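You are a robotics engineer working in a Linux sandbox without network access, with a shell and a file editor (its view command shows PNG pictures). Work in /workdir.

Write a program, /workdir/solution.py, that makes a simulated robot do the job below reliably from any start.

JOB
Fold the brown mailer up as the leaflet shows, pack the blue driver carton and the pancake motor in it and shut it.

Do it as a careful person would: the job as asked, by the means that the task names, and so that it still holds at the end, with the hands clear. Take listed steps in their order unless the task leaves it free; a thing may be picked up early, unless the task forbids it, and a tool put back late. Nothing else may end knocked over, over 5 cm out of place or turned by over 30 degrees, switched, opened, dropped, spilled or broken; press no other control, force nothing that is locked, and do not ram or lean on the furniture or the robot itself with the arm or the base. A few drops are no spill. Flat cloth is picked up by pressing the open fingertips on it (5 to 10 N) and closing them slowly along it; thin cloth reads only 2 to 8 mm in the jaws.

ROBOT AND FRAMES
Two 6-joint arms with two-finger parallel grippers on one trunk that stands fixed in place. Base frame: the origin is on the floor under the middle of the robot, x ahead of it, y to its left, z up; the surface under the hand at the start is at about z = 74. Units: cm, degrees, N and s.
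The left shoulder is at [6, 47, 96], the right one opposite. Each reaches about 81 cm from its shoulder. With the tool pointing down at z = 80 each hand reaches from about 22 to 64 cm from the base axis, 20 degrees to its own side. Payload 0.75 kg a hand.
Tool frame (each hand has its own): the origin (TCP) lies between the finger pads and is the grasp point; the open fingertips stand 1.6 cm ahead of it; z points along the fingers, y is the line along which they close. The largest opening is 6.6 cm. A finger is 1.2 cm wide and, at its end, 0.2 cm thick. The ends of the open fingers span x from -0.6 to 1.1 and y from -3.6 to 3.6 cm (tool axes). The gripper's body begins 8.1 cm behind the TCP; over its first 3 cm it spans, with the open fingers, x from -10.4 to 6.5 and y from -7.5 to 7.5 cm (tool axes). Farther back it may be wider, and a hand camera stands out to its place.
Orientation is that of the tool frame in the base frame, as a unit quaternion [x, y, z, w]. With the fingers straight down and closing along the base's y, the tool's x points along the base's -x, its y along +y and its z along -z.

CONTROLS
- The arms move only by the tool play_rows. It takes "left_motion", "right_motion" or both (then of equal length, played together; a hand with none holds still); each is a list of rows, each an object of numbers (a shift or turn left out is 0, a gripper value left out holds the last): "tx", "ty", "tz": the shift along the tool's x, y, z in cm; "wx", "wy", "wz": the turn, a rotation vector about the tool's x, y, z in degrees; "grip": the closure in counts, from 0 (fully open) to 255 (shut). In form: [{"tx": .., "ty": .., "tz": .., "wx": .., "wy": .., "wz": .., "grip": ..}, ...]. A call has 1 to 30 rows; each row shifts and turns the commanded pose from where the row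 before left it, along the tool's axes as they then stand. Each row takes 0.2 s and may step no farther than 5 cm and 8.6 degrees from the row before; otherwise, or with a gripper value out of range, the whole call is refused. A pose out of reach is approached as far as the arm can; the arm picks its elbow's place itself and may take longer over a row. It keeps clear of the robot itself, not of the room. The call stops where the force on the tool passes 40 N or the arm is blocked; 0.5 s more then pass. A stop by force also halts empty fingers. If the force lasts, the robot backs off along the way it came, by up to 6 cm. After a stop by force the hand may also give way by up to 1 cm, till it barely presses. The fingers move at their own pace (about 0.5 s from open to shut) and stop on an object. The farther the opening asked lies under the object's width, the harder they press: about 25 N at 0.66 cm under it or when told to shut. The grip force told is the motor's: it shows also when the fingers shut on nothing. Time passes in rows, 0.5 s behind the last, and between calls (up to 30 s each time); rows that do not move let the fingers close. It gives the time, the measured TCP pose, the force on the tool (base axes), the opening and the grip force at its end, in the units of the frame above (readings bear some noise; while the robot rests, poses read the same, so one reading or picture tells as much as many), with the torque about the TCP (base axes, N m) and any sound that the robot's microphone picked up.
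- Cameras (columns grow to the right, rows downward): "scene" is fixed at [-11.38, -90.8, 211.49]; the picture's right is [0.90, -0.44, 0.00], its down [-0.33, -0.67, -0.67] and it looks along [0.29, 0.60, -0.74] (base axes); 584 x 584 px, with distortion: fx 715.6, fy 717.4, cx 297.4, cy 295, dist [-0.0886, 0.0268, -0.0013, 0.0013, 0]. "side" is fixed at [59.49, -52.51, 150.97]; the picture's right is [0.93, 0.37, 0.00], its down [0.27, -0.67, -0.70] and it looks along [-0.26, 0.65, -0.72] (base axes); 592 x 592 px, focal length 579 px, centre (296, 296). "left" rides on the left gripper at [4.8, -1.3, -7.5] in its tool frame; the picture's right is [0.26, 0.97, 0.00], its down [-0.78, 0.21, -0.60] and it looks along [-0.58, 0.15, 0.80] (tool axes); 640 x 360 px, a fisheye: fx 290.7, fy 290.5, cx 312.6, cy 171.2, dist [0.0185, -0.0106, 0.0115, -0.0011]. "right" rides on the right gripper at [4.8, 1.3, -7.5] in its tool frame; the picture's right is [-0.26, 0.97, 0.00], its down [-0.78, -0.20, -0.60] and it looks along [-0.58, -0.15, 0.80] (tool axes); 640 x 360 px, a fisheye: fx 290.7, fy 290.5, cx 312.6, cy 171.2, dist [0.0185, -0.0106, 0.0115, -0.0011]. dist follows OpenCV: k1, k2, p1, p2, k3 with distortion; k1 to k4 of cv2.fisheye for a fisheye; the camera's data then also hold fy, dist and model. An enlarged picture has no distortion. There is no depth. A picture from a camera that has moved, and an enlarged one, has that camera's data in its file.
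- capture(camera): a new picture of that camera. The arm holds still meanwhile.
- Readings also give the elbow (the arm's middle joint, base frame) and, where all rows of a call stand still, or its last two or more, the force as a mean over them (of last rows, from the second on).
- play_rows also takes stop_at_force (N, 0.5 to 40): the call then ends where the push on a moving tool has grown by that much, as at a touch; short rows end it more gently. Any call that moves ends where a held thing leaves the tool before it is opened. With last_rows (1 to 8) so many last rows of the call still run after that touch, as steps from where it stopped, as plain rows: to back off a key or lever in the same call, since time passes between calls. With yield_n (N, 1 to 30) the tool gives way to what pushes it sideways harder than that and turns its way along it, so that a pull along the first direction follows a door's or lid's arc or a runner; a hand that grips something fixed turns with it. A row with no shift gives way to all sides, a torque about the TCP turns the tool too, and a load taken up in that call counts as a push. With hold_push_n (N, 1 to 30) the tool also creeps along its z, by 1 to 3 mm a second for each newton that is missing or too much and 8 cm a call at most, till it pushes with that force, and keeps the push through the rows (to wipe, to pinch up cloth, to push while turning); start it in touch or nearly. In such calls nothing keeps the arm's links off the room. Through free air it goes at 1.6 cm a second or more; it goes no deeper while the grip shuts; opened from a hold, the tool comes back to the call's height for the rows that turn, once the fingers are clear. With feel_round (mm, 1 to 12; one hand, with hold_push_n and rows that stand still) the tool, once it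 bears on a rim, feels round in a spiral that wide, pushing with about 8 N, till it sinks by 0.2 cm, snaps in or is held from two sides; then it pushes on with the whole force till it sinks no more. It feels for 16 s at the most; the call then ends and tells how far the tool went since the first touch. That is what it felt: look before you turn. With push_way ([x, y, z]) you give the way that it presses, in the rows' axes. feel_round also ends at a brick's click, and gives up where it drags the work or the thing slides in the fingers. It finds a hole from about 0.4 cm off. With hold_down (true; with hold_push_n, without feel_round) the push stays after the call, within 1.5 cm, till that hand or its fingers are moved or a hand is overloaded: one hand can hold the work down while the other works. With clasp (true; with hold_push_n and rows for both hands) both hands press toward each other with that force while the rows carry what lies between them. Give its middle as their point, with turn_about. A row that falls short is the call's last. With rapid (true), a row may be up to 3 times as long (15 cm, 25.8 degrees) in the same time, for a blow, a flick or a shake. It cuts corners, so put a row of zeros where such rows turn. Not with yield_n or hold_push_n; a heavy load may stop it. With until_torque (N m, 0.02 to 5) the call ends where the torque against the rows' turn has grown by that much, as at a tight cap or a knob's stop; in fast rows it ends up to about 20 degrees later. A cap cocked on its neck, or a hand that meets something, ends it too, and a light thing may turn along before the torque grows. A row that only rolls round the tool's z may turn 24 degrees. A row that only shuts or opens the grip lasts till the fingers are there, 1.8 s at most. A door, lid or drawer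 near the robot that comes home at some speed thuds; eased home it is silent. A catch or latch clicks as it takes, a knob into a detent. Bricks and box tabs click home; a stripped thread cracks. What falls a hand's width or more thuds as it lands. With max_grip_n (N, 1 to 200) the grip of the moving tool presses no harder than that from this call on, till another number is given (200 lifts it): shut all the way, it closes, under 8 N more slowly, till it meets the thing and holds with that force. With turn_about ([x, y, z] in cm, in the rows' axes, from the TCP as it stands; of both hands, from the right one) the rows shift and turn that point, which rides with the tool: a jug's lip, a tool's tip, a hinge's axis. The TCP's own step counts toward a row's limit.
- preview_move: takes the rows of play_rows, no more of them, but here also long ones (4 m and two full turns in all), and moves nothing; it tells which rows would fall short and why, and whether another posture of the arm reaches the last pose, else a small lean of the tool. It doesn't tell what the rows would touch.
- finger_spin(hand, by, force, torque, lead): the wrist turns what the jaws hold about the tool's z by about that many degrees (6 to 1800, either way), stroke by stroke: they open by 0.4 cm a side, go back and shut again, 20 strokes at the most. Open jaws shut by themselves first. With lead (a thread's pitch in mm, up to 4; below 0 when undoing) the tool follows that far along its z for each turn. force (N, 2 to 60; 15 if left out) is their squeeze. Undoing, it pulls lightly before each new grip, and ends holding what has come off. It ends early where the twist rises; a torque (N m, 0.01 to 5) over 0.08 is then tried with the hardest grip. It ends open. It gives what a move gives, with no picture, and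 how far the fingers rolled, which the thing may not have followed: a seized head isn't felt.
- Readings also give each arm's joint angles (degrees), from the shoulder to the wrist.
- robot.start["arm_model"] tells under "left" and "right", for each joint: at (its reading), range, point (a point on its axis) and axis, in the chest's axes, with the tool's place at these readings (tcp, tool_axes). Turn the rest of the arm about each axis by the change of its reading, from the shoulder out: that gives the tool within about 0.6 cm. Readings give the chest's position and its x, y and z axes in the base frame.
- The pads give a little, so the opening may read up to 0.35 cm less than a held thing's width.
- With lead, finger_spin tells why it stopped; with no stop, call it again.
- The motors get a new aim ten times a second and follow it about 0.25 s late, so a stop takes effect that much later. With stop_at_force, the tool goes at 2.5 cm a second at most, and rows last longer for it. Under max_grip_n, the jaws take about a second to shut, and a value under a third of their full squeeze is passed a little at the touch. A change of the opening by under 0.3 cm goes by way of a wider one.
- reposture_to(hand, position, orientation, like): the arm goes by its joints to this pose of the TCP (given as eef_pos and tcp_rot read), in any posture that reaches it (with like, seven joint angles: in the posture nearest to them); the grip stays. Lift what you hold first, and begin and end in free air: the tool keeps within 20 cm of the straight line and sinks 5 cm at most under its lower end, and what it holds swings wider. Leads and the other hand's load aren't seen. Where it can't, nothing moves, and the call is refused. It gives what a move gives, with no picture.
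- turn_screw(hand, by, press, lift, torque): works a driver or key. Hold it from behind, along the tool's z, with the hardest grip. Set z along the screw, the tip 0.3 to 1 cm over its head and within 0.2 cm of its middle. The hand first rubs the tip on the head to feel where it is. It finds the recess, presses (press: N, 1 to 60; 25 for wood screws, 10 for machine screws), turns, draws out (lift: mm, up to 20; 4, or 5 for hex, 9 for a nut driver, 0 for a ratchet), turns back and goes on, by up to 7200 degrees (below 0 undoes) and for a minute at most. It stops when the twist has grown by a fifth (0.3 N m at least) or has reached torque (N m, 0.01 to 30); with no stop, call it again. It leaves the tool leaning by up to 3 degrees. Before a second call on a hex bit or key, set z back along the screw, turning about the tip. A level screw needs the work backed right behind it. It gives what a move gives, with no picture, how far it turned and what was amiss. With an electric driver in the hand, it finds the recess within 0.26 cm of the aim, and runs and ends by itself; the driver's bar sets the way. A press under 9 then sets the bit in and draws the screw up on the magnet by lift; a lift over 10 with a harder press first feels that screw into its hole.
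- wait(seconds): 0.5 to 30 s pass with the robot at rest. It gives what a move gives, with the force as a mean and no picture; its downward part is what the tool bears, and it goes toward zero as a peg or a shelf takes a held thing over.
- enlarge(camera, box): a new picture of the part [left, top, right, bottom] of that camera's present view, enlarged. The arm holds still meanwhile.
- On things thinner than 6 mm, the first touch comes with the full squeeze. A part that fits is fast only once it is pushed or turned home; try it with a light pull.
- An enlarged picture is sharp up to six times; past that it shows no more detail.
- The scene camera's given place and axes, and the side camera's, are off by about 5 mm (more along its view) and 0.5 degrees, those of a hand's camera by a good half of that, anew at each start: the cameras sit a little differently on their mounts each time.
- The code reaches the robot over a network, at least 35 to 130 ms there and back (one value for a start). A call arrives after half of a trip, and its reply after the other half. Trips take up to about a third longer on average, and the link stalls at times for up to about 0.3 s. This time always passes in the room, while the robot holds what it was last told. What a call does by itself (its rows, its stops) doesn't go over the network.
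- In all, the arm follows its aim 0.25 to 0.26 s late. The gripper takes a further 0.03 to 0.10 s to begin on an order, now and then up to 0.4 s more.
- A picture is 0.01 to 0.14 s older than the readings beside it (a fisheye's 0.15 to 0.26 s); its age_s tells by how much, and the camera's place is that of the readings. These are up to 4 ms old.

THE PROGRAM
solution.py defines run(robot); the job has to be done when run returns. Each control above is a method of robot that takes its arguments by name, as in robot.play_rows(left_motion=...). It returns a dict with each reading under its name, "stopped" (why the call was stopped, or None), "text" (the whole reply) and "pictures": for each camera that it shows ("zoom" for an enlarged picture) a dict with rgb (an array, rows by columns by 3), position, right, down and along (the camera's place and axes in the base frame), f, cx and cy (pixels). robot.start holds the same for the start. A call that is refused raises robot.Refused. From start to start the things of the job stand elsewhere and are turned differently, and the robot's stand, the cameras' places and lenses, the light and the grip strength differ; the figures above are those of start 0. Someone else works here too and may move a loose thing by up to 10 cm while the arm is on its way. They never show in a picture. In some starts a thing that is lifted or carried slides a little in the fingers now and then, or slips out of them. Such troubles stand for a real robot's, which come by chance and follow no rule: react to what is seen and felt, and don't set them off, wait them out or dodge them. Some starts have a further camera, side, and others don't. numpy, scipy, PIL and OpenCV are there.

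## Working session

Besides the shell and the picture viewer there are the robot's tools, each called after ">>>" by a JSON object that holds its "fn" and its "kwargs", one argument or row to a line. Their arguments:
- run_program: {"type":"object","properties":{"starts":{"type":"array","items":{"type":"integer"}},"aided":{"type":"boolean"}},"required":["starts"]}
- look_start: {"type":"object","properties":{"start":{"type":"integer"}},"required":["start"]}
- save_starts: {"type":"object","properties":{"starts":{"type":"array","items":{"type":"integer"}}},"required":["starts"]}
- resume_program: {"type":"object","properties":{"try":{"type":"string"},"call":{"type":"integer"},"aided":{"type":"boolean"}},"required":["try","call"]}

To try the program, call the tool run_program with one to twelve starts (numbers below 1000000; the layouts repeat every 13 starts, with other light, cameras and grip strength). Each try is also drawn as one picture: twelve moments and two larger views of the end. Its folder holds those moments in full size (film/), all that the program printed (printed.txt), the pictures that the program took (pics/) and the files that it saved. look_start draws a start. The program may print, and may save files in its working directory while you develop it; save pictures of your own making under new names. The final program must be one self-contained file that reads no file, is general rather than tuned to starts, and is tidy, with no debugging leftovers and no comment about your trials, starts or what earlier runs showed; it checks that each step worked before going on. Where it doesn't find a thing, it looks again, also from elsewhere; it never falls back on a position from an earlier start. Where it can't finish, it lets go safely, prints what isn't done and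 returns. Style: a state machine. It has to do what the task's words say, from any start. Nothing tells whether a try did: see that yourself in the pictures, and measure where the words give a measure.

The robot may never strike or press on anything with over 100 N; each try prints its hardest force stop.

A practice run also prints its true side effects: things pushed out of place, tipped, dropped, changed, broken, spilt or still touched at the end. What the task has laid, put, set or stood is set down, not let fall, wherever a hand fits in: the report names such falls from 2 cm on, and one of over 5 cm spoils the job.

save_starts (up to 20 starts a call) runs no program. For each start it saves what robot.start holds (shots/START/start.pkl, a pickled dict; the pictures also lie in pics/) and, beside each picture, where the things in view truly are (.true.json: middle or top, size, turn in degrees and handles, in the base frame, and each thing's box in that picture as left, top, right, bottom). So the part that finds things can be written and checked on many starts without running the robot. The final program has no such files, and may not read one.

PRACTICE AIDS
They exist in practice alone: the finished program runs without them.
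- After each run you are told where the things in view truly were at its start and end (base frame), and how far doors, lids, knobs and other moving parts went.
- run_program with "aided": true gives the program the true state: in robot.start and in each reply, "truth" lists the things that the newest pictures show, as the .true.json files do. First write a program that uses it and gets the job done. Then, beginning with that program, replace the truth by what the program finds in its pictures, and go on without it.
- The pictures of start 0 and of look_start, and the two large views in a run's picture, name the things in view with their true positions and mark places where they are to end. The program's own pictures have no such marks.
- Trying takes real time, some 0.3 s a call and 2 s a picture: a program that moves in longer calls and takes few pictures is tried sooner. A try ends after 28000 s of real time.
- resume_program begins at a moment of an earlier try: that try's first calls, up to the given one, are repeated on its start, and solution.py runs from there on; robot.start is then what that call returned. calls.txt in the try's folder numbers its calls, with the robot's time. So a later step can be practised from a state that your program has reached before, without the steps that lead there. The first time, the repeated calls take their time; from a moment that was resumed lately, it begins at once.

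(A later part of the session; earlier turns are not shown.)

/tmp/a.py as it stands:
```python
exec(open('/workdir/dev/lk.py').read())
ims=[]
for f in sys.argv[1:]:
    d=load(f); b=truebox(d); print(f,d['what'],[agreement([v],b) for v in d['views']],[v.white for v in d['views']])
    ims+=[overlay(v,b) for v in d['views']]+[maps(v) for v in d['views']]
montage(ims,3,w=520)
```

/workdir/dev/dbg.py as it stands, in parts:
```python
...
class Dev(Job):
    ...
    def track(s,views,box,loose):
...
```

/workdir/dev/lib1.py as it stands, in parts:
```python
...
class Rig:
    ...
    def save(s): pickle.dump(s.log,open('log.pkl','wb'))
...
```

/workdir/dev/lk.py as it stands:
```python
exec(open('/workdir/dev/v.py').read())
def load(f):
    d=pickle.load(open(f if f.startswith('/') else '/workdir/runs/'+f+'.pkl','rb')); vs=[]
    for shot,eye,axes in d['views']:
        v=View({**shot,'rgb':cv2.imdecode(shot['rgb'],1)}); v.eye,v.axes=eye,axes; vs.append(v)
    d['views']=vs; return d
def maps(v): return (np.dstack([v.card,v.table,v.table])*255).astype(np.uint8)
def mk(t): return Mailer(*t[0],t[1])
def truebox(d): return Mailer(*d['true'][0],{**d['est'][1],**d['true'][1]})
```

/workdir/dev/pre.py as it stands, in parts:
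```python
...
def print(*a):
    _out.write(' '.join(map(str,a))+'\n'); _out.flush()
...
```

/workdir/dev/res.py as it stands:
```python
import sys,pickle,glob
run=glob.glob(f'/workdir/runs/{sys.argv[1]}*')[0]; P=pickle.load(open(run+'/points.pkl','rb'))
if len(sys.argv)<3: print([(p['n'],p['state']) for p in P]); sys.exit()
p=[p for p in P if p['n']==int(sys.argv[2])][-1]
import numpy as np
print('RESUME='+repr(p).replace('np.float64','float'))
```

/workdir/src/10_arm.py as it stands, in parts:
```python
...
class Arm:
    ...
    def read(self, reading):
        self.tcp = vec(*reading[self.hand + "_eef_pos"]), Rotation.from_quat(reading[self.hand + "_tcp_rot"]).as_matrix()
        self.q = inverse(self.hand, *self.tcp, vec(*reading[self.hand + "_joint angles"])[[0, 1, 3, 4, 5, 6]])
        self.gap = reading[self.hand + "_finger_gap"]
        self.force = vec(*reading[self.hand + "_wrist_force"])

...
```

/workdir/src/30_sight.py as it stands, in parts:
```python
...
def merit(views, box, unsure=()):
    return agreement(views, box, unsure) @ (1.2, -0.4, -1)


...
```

View /workdir/pics/a.png

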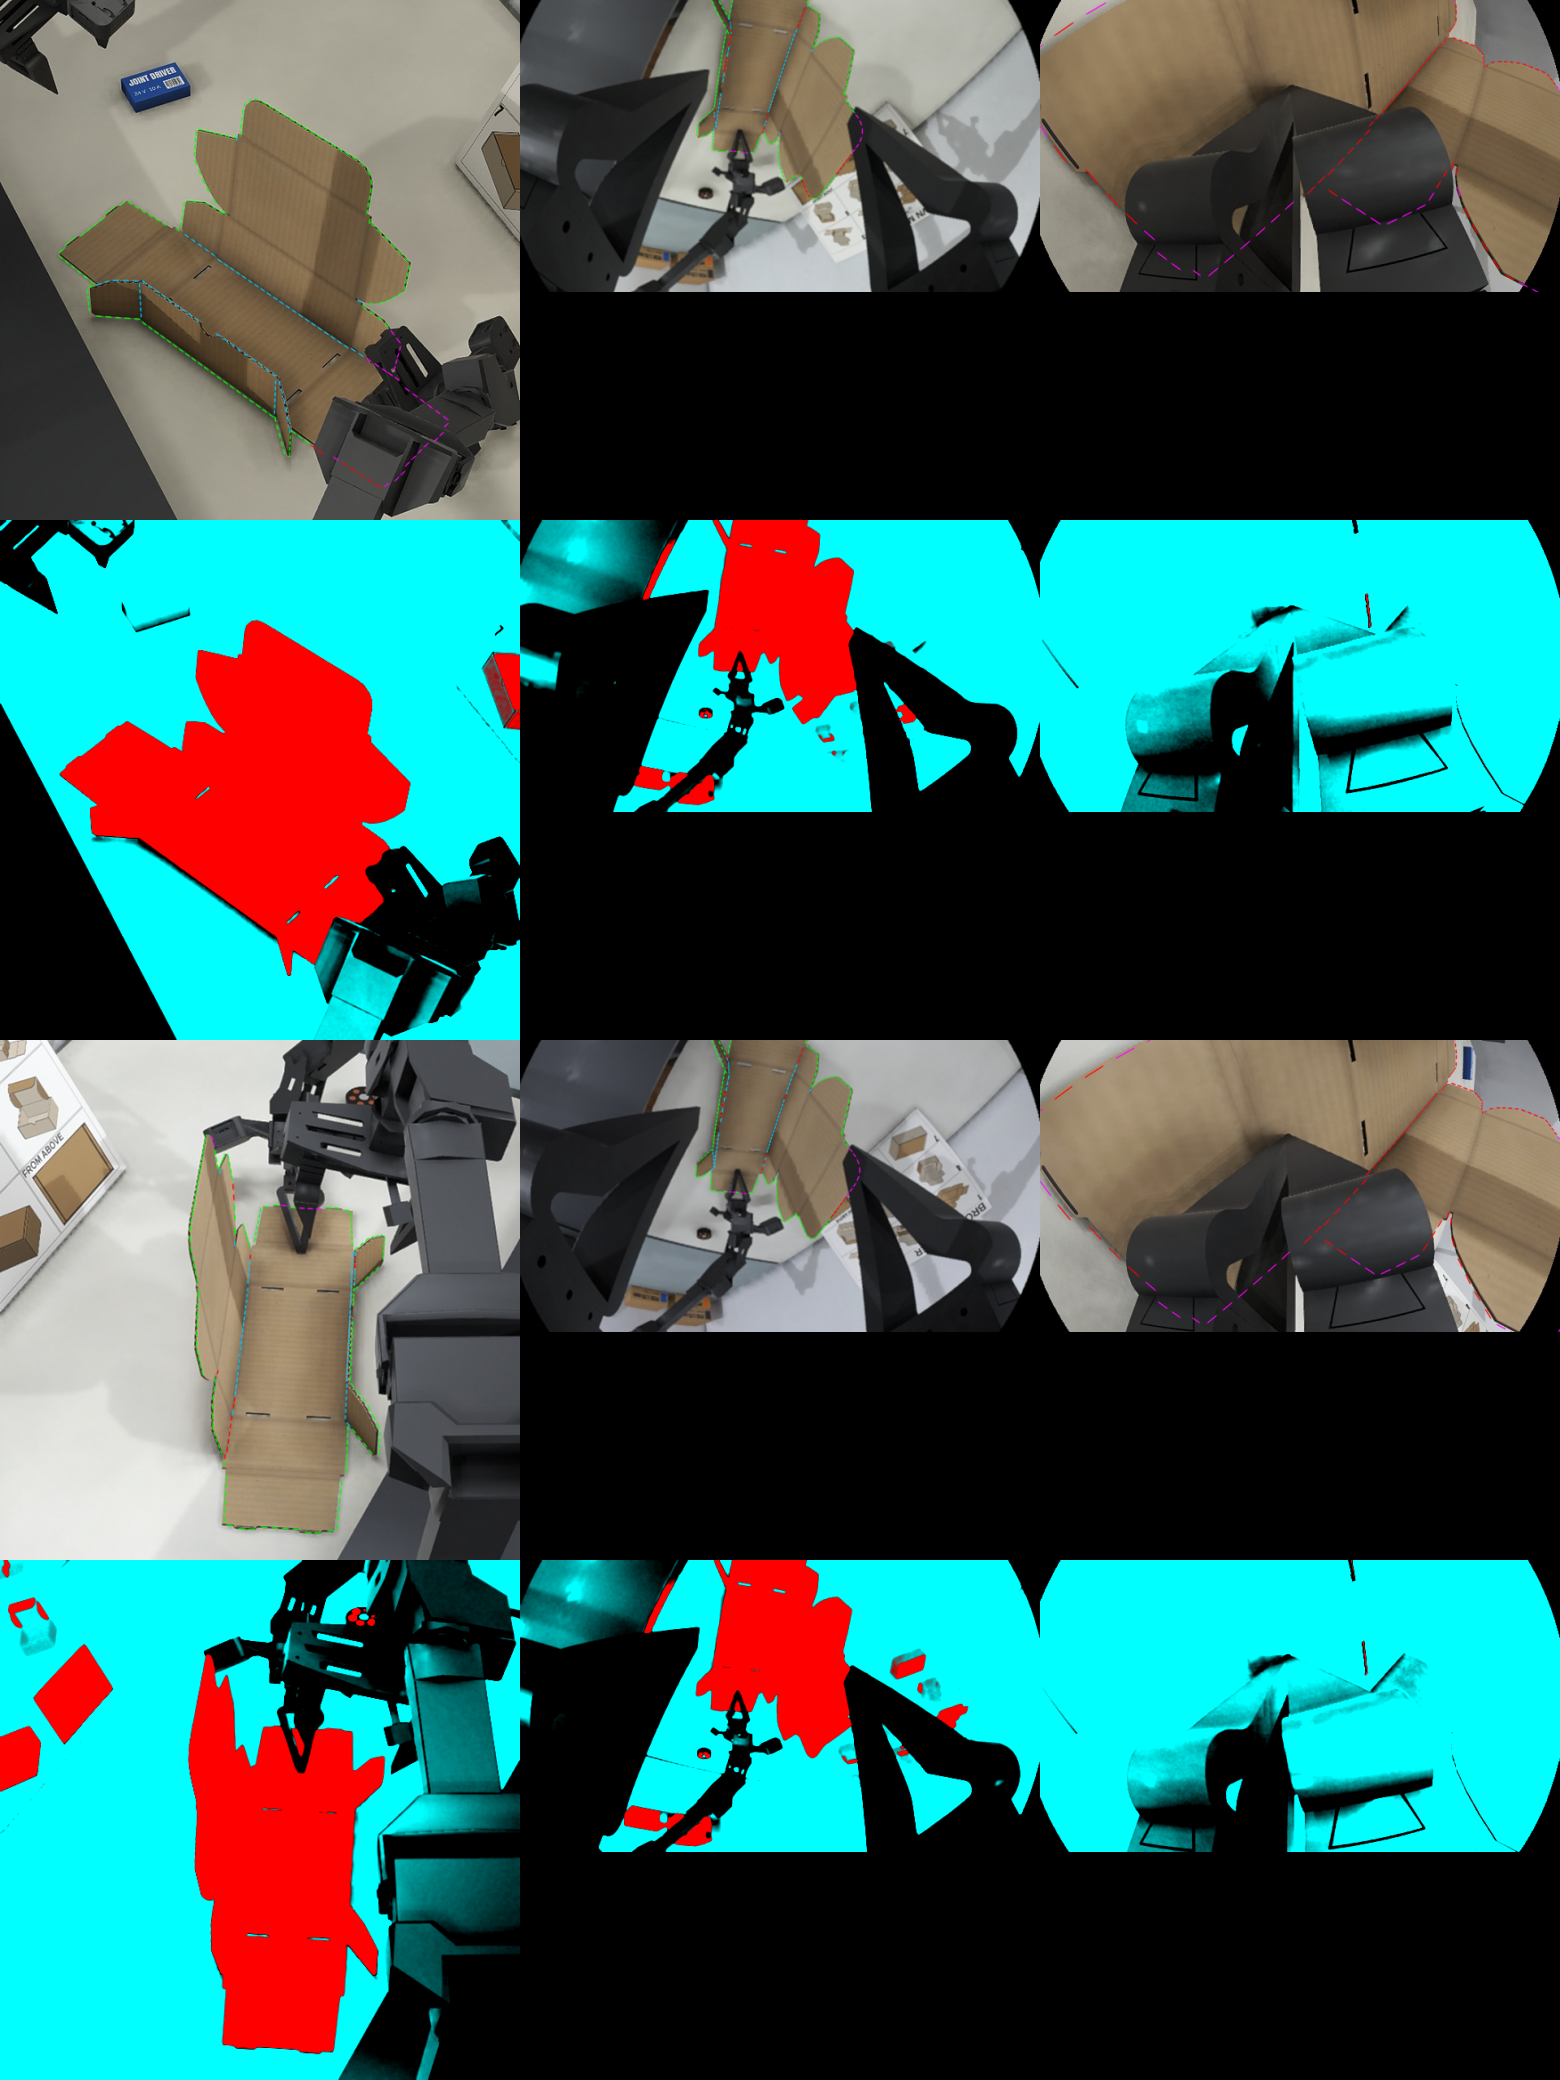

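```bash
cd /workdir && python3 /tmp/a.py 092_start0/look07 092_start4/look11; cat > /tmp/b.py <<'EOF'
exec(open('/workdir/dev/lk.py').read())
for r in ('092_start0','092_start4','092_start7','092_start8'):
    print(r)
    for f in sorted(glob.glob(f'/workdir/runs/{r}/look*.pkl'))[::2]:
        d=load(f); o=[]
        for v in d['views']:
            red,blue=v.rgb[...,0],v.rgb[...,2]; w=(red-blue)/(red+blue+20); o.append(f'{v.white:.0f} {(w-v.warmth)[0,0]:.3f}')
        print(f[-10:],o)
EOF
python3 /tmp/b.py
```

```text
092_start0/look07 setting the back wall [array([135.25, 247.15, 134.16]), array([118.77, 284.13,  57.27]), array([134.41, 279.85,  64.49])] [np.float32(157.18996), np.float32(184.60675), np.float32(176.84755)]
092_start4/look11 folding the left ears [array([145.61, 201.52,  63.68]), array([164.77, 214.  ,   2.58]), array([30.59, 37.56, 31.05])] [np.float32(222.4294), np.float32(182.54501), np.float32(114.62279)]
092_start0
look01.pkl ['159 0.052', '184 0.016', '177 0.036']
look03.pkl ['160 0.052', '188 0.018', '176 0.036']
look05.pkl ['160 0.052', '199 0.018', '183 0.036']
look07.pkl ['157 0.053', '185 0.018', '177 0.042']
look09.pkl ['157 0.053', '176 0.018', '164 0.040']
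092_start4
look01.pkl ['224 0.006', '200 -0.007', '196 0.008']
look03.pkl ['226 0.005', '183 -0.006', '229 0.008']
look05.pkl ['226 0.005', '202 -0.006', '229 0.008']
look07.pkl ['224 0.005', '189 -0.006', '191 0.009']
look09.pkl ['223 0.005', '176 -0.005', '243 0.008']
look11.pkl ['222 0.006', '183 -0.005', '115 0.016']
look13.pkl ['217 0.006', '155 -0.005', '208 0.008']
look15.pkl ['218 0.006', '109 -0.004', '212 0.008']
look17.pkl ['221 0.006', '183 -0.006', '212 0.008']
look19.pkl ['221 0.006', '216 -0.009', '211 0.008']
092_start7
look01.pkl ['157 0.076', '214 0.068', '158 0.082']
look03.pkl ['152 0.079', '241 0.021', '144 0.092']
look05.pkl ['153 0.083', '212 0.069', '146 0.092']
look07.pkl ['154 0.079', '237 0.028', '147 0.095']
look09.pkl ['160 0.076', '220 0.062', '153 0.083']
look11.pkl ['160 0.076', '205 0.072', '91 0.085']
look13.pkl ['160 0.076', '218 0.060', '165 0.083']
look15.pkl ['159 0.075', '201 0.036', '154 0.086']
look17.pkl ['160 0.075', '199 0.042', '156 0.083']
look19.pkl ['163 0.075', '216 0.050', '180 0.064']
look21.pkl ['163 0.075', '218 0.057', '161 0.083']
look26.pkl ['163 0.075', '212 0.068', '167 0.082']
look28.pkl ['163 0.074', '210 0.069', '166 0.082']
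look30.pkl ['163 0.074', '216 0.068', '156 0.081']
look32.pkl ['163 0.074', '229 0.045', '174 0.081']
092_start8
look01.pkl ['155 0.088', '180 -0.014', '177 0.028']
look03.pkl ['153 0.088', '171 -0.013', '189 0.028']
```

View /workdir/pics/a.png

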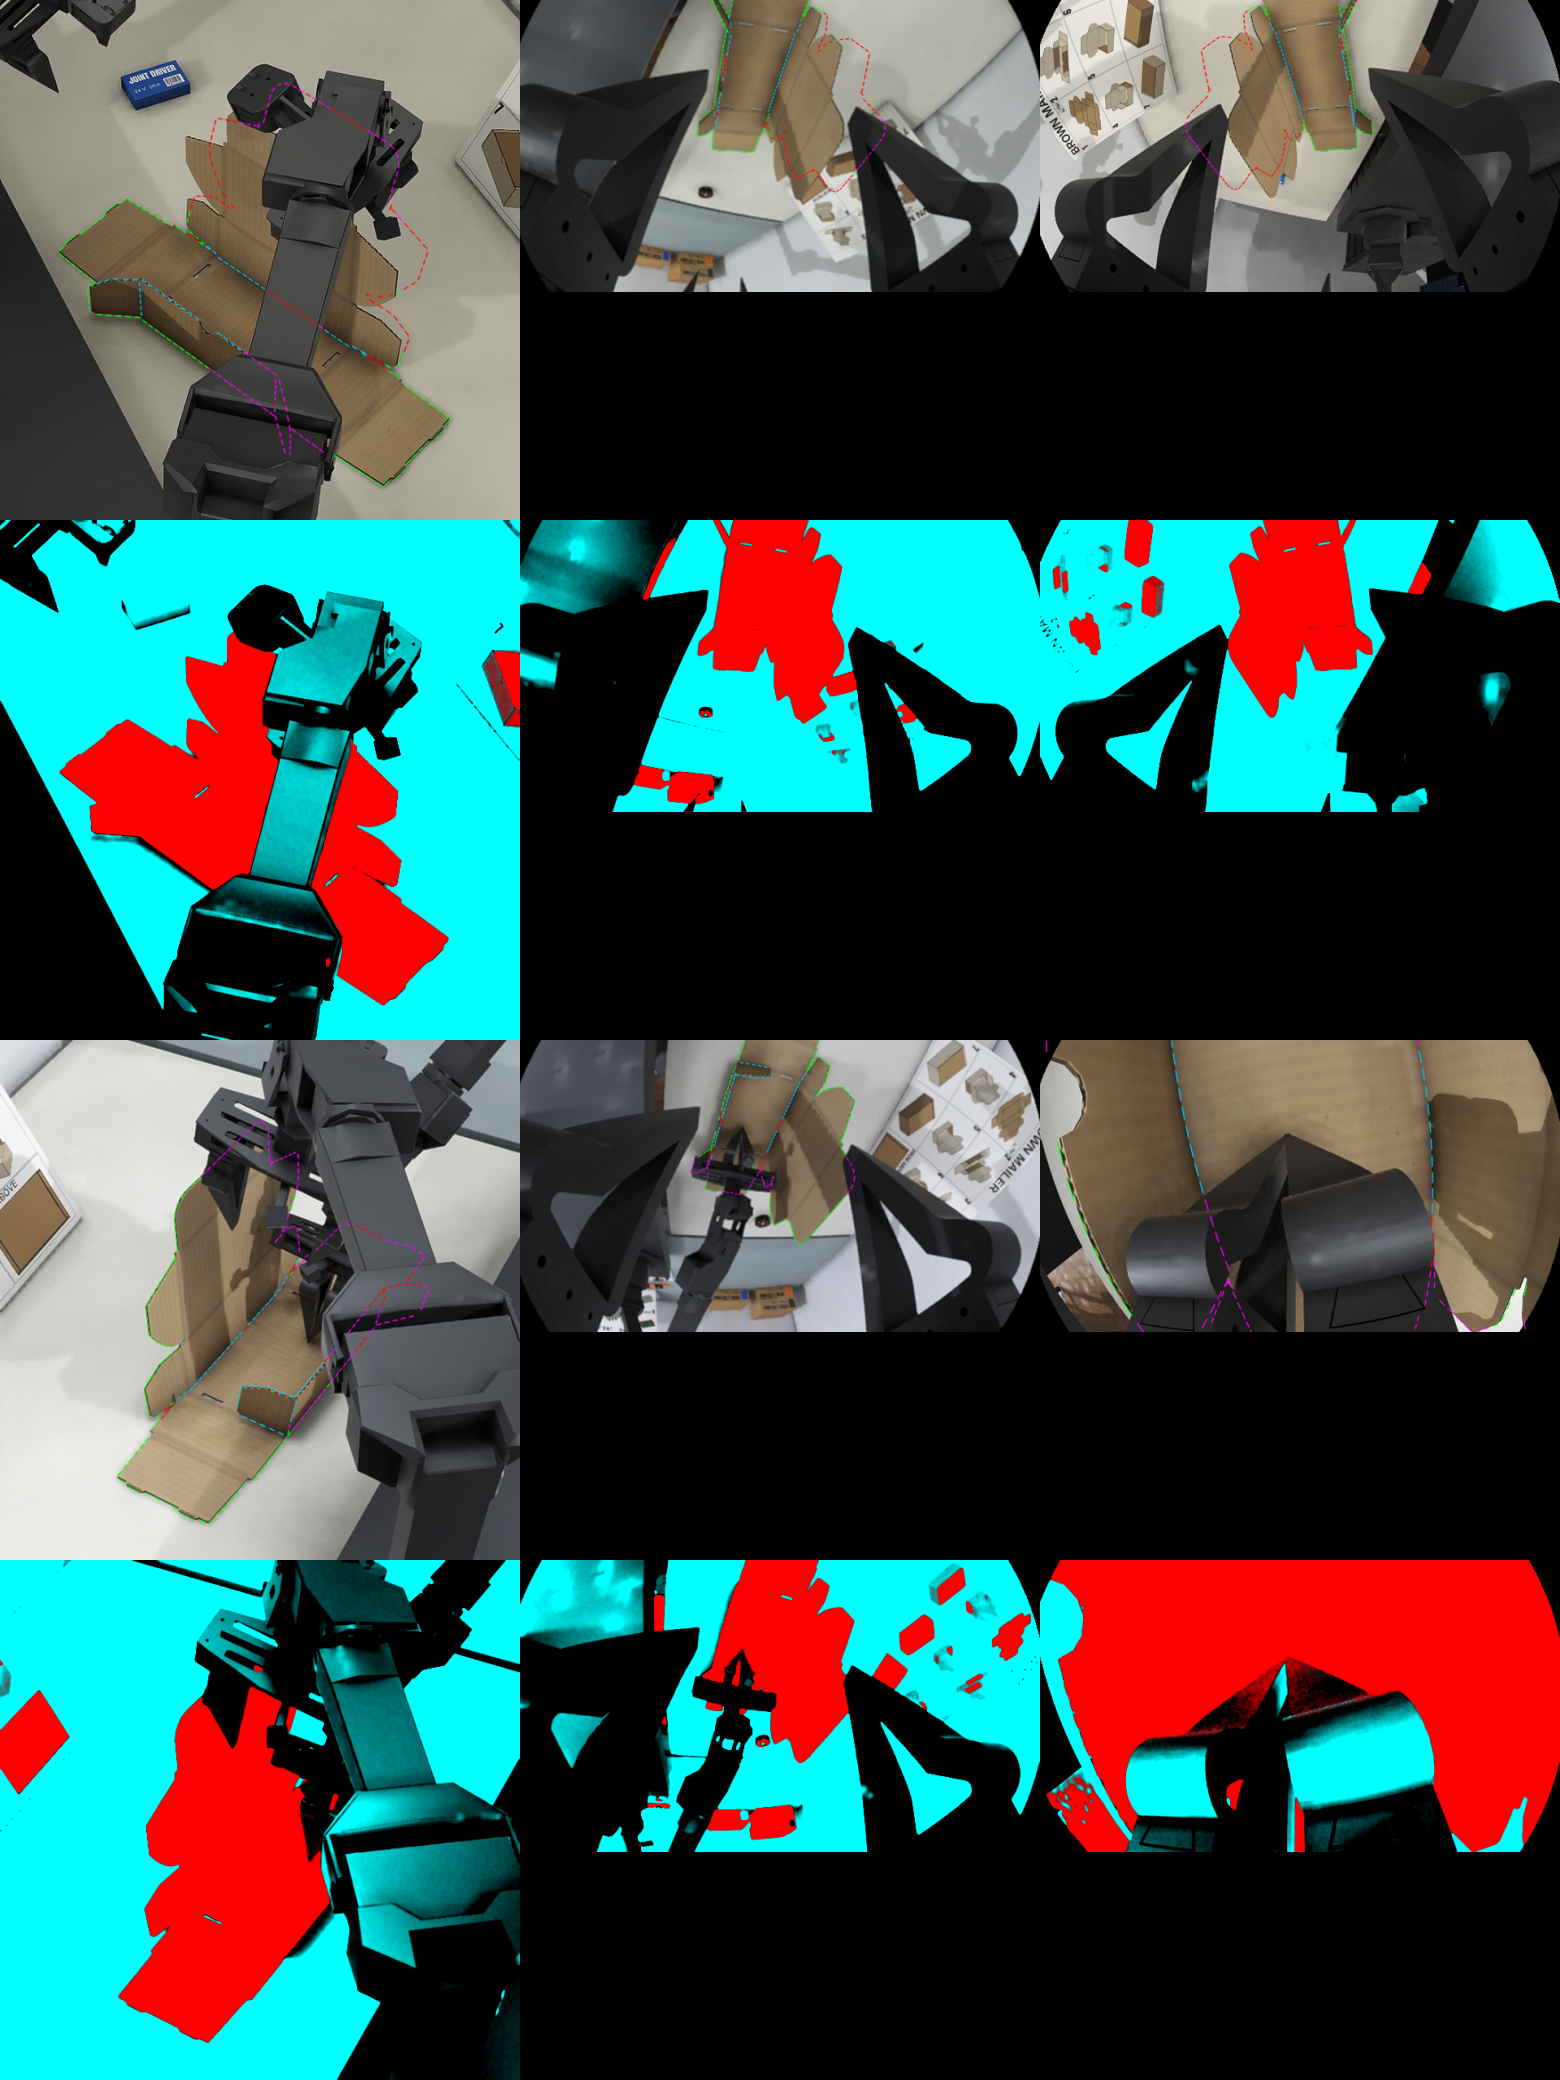

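```bash
cd /workdir && tail -12 runs/092_start8/out.txt; tail -5 runs/092_start8/calls.txt | cut -c1-600; ls runs/092_start8 runs/092_start8/film; sed -n 88,110p runs/092_start4/out.txt; python3 dev/res.py 092_start8; python3 dev/res.py 092_start4
```

```text
[63 114s] at edge [22.64  9.92  0.22] | l e=[-0.01  0.03  0.18] F=[ 8  6 -5]
[64 116s] started [22.56  9.91  2.  ] | l e=[ 0.05  0.02 -0.01] F=[14  0 -4]
[65 122s] top | l e=[ 0.07  0.02 -0.07] F=[10  1 -2]
[72 131s 231r] LOOK3 [35.17  8.57 23.35] d[-0.05 -0.13  0.21] err[ 0.01  0.02 -0.42] fit 524/660/8 B=6 lid=-0
--- deepening the back wall's crease 1
[76 146s] pressed [-0.92 -0.03  0.5 ] | r e=[0.06 0.05 0.2 ] F=[-5 -8 22]
[86 166s 273r] LOOK4 [35.21  8.66 23.29] d[ 0.04  0.09 -0.06] err[ 0.05  0.01 -0.49] fit 519/665/10 B=18 lid=1
--- raising the front wall 1
[90 177s] under [-10.51   7.     0.26] | l e=[-0.05  0.04  0.06] F=[-2  1 13] | r e=[0.03 0.02 0.01] F=[-4 -8  4]
STOP 96 stopped in row 20 (left hand): the force on the tool passed its limit at 40 N (the readings are from after the stop); the commanded pose is now the me
front_wall: stopped in row 20 (left hand): the force on the tool passed its limit at 40 N (the readings are from after the stop)
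GAVE UP strict 190.8 303
92 180.5 s play_rows
93 181.9 s play_rows
94 183.7 s play_rows
95 185.9 s play_rows
96 190.8 s play_rows
runs/092_start8:
calls.txt
film
film.png
look01.pkl
look02.pkl
look03.pkl
look04.pkl
out.txt
pics
points.pkl
printed.txt
solution.py

runs/092_start8/film:
00_0s.png
01_9s.png
02_32s.png
03_48s.png
04_65s.png
05_77s.png
06_94s.png
07_106s.png
08_122s.png
09_142s.png
10_175s.png
11_191s.png
would not fit [397.36 478.14  76.91]
would not fit [397.36 478.14  76.91]
--- squaring the front wall for the right one 1
--- squaring the back wall for the right one 1
[263 601s 1021r] LOOK17 [37.4   0.56  1.2 ] d[ 0.02 -0.02  0.02] err[-0.02  0.01 -0.02] fit 405/484/48 F=90(-2) B=87
--- rolling the right wall 1
[267 616s] up [37.42  0.55  1.21] t0 Rt=15 Ro=90 Ri=53 Rbe=91 Lfe=82 Rfe=91 F=92 Lbe=86 B=87 | l e=[0.63 0.03 0.39] F=[ 0  1 22] | r e=[ 0.24 -0.22  0.3 ] F=[-2 -3 13]
[271 628s] rolled [37.32  0.25  1.21] t0 Rt=53 Ri=124 Ro=90 Rbe=90 Rfe=90 F=91 B=86 lid=5 Lfe=82 Lbe=86 | l e=[ 0.53 -0.02  0.35] F=[-4 12 20] | r e=[-0.2  -0.31 -0.63] F=[-2 -6  2]
[274 636s] seated | l e=[ 0.17 -0.36  0.34] F=[-2  9 18] | r e=[-0.26 -0.08 -0.16] F=[-7 -7 30]
[281 652s 1115r] LOOK18 [37.4  -0.35  2.1 ] d[-0.   -0.91  0.91] err[-0.02  0.   -0.11] fit 635/856/50 F=90 B=86 Lfe=79(+6) Ro=58(+6) Rt=24(-14) Ri=105(+33)
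OVERRIDE [37.42 -0.35  2.21] t0 Ri=72 Rt=38 lid=5 Rfe=89 Lfe=73 Ro=52 Rbe=88 Lbe=86
[285 669s] pressed [-1.22  3.14  0.69] | l e=[-0.02 -0.15  0.38] F=[-5  7 23]
[290 670s 1142r] LOOK19 [37.55 -0.64  2.11] d[ 0.13 -0.29 -0.11] err[ 0.03  0.01 -0.11] fit 422/491/41 F=92 B=85
--- rolling the right wall 2
[294 686s] up [37.52 -0.65  2.21] t0 Rt=38 Ro=87 Rbe=89 Ri=72 Rfe=89 F=91 Lfe=73 Lbe=86 B=85 | l e=[ 0.01 -0.17  0.39] F=[-3  6 25] | r e=[ 0.01 -0.41 -0.45] F=[1 0 3]
STOP 296 stopped in row 18 (left hand): the force on the tool passed its limit at 40 N (the readings are from after the stop); the commanded pose is now the me
side_walls: stopped in row 18 (left hand): the force on the tool passed its limit at 40 N (the readings are from after the stop)
GAVE UP strict 693.1 1174
[(0, 'calibrate'), (26, 'clear_table'), (36, 'clear_table'), (44, 'place_blank'), (55, 'place_blank'), (55, 'front_wall'), (72, 'front_wall'), (86, 'front_wall')]
[(0, 'calibrate'), (26, 'clear_table'), (36, 'clear_table'), (42, 'place_blank'), (54, 'place_blank'), (54, 'front_wall'), (71, 'front_wall'), (85, 'front_wall'), (103, 'front_wall'), (103, 'back_wall'), (122, 'back_wall'), (136, 'back_wall'), (136, 'square_up'), (149, 'square_up'), (161, 'square_up'), (161, 'ears'), (170, 'ears'), (187, 'ears'), (197, 'ears'), (208, 'ears'), (226, 'ears'), (236, 'ears'), (236, 'side_walls'), (248, 'side_walls'), (263, 'side_walls'), (281, 'side_walls'), (290, 'side_walls')]
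```

```bash
cd /workdir && cat runs/092_start8/printed.txt | tail; python3 -c "
from PIL import Image
im=Image.open('runs/092_start8/film/11_191s.png'); print(im.size); im.save('pics/a.png')"
```

```text
(640, 400)
```

View /workdir/pics/a.png

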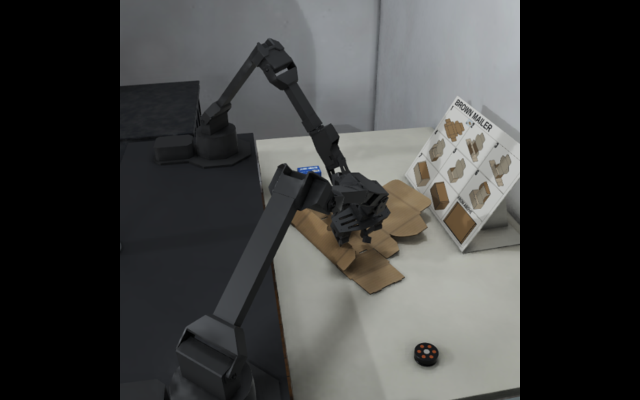

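```bash
cd /workdir && cp -r src src_old2 && cat > /tmp/p.py <<'EOF'
exec(open('/workdir/dev/lk.py').read())
import cProfile,pstats
d=load('092_start0/look07'); b=mk(d['prior'])
t=time.time(); [merit(d['views'],b) for _ in range(20)]; print((time.time()-t)/20)
pr=cProfile.Profile(); pr.enable(); r=track(d['views'],b,d['loose']); pr.disable(); pstats.Stats(pr).sort_stats('cumtime').print_stats(18)
EOF
python3 /tmp/p.py | cut -c1-150; nproc
```

```text
0.011380398273468017
         467348 function calls (467340 primitive calls) in 3.136 seconds

   Ordered by: cumulative time
   List reduced from 255 to 18 due to restriction <18>

   ncalls  tottime  percall  cumtime  percall filename:lineno(function)
        1    0.002    0.002    3.136    3.136 30_sight:219(track)
       41    0.001    0.000    2.911    0.071 {built-in method builtins.max}
      188    0.004    0.000    2.903    0.015 30_sight:186(merit)
      188    0.061    0.000    2.899    0.015 30_sight:175(agreement)
       14    0.001    0.000    2.878    0.206 30_sight:211(scan)
      186    0.002    0.000    2.872    0.015 30_sight:216(<lambda>)
      588    0.318    0.001    1.601    0.003 30_sight:140(match)
      594    0.139    0.000    0.967    0.002 30_sight:121(edges)
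     3510    0.045    0.000    0.654    0.000 30_sight:56(read)
      594    0.282    0.000    0.504    0.001 30_sight:114(hits)
      588    0.016    0.000    0.491    0.001 {built-in method builtins.sum}
     2352    0.128    0.000    0.474    0.000 30_sight:149(<genexpr>)
     2334    0.208    0.000    0.412    0.000 30_sight:39(project)
     3510    0.392    0.000    0.392    0.000 {remap}
     2352    0.014    0.000    0.266    0.000 30_sight:142(<genexpr>)
      198    0.038    0.000    0.192    0.001 30_sight:105(__init__)
      594    0.145    0.000    0.184    0.000 30_sight:94(panel_at)


2
```

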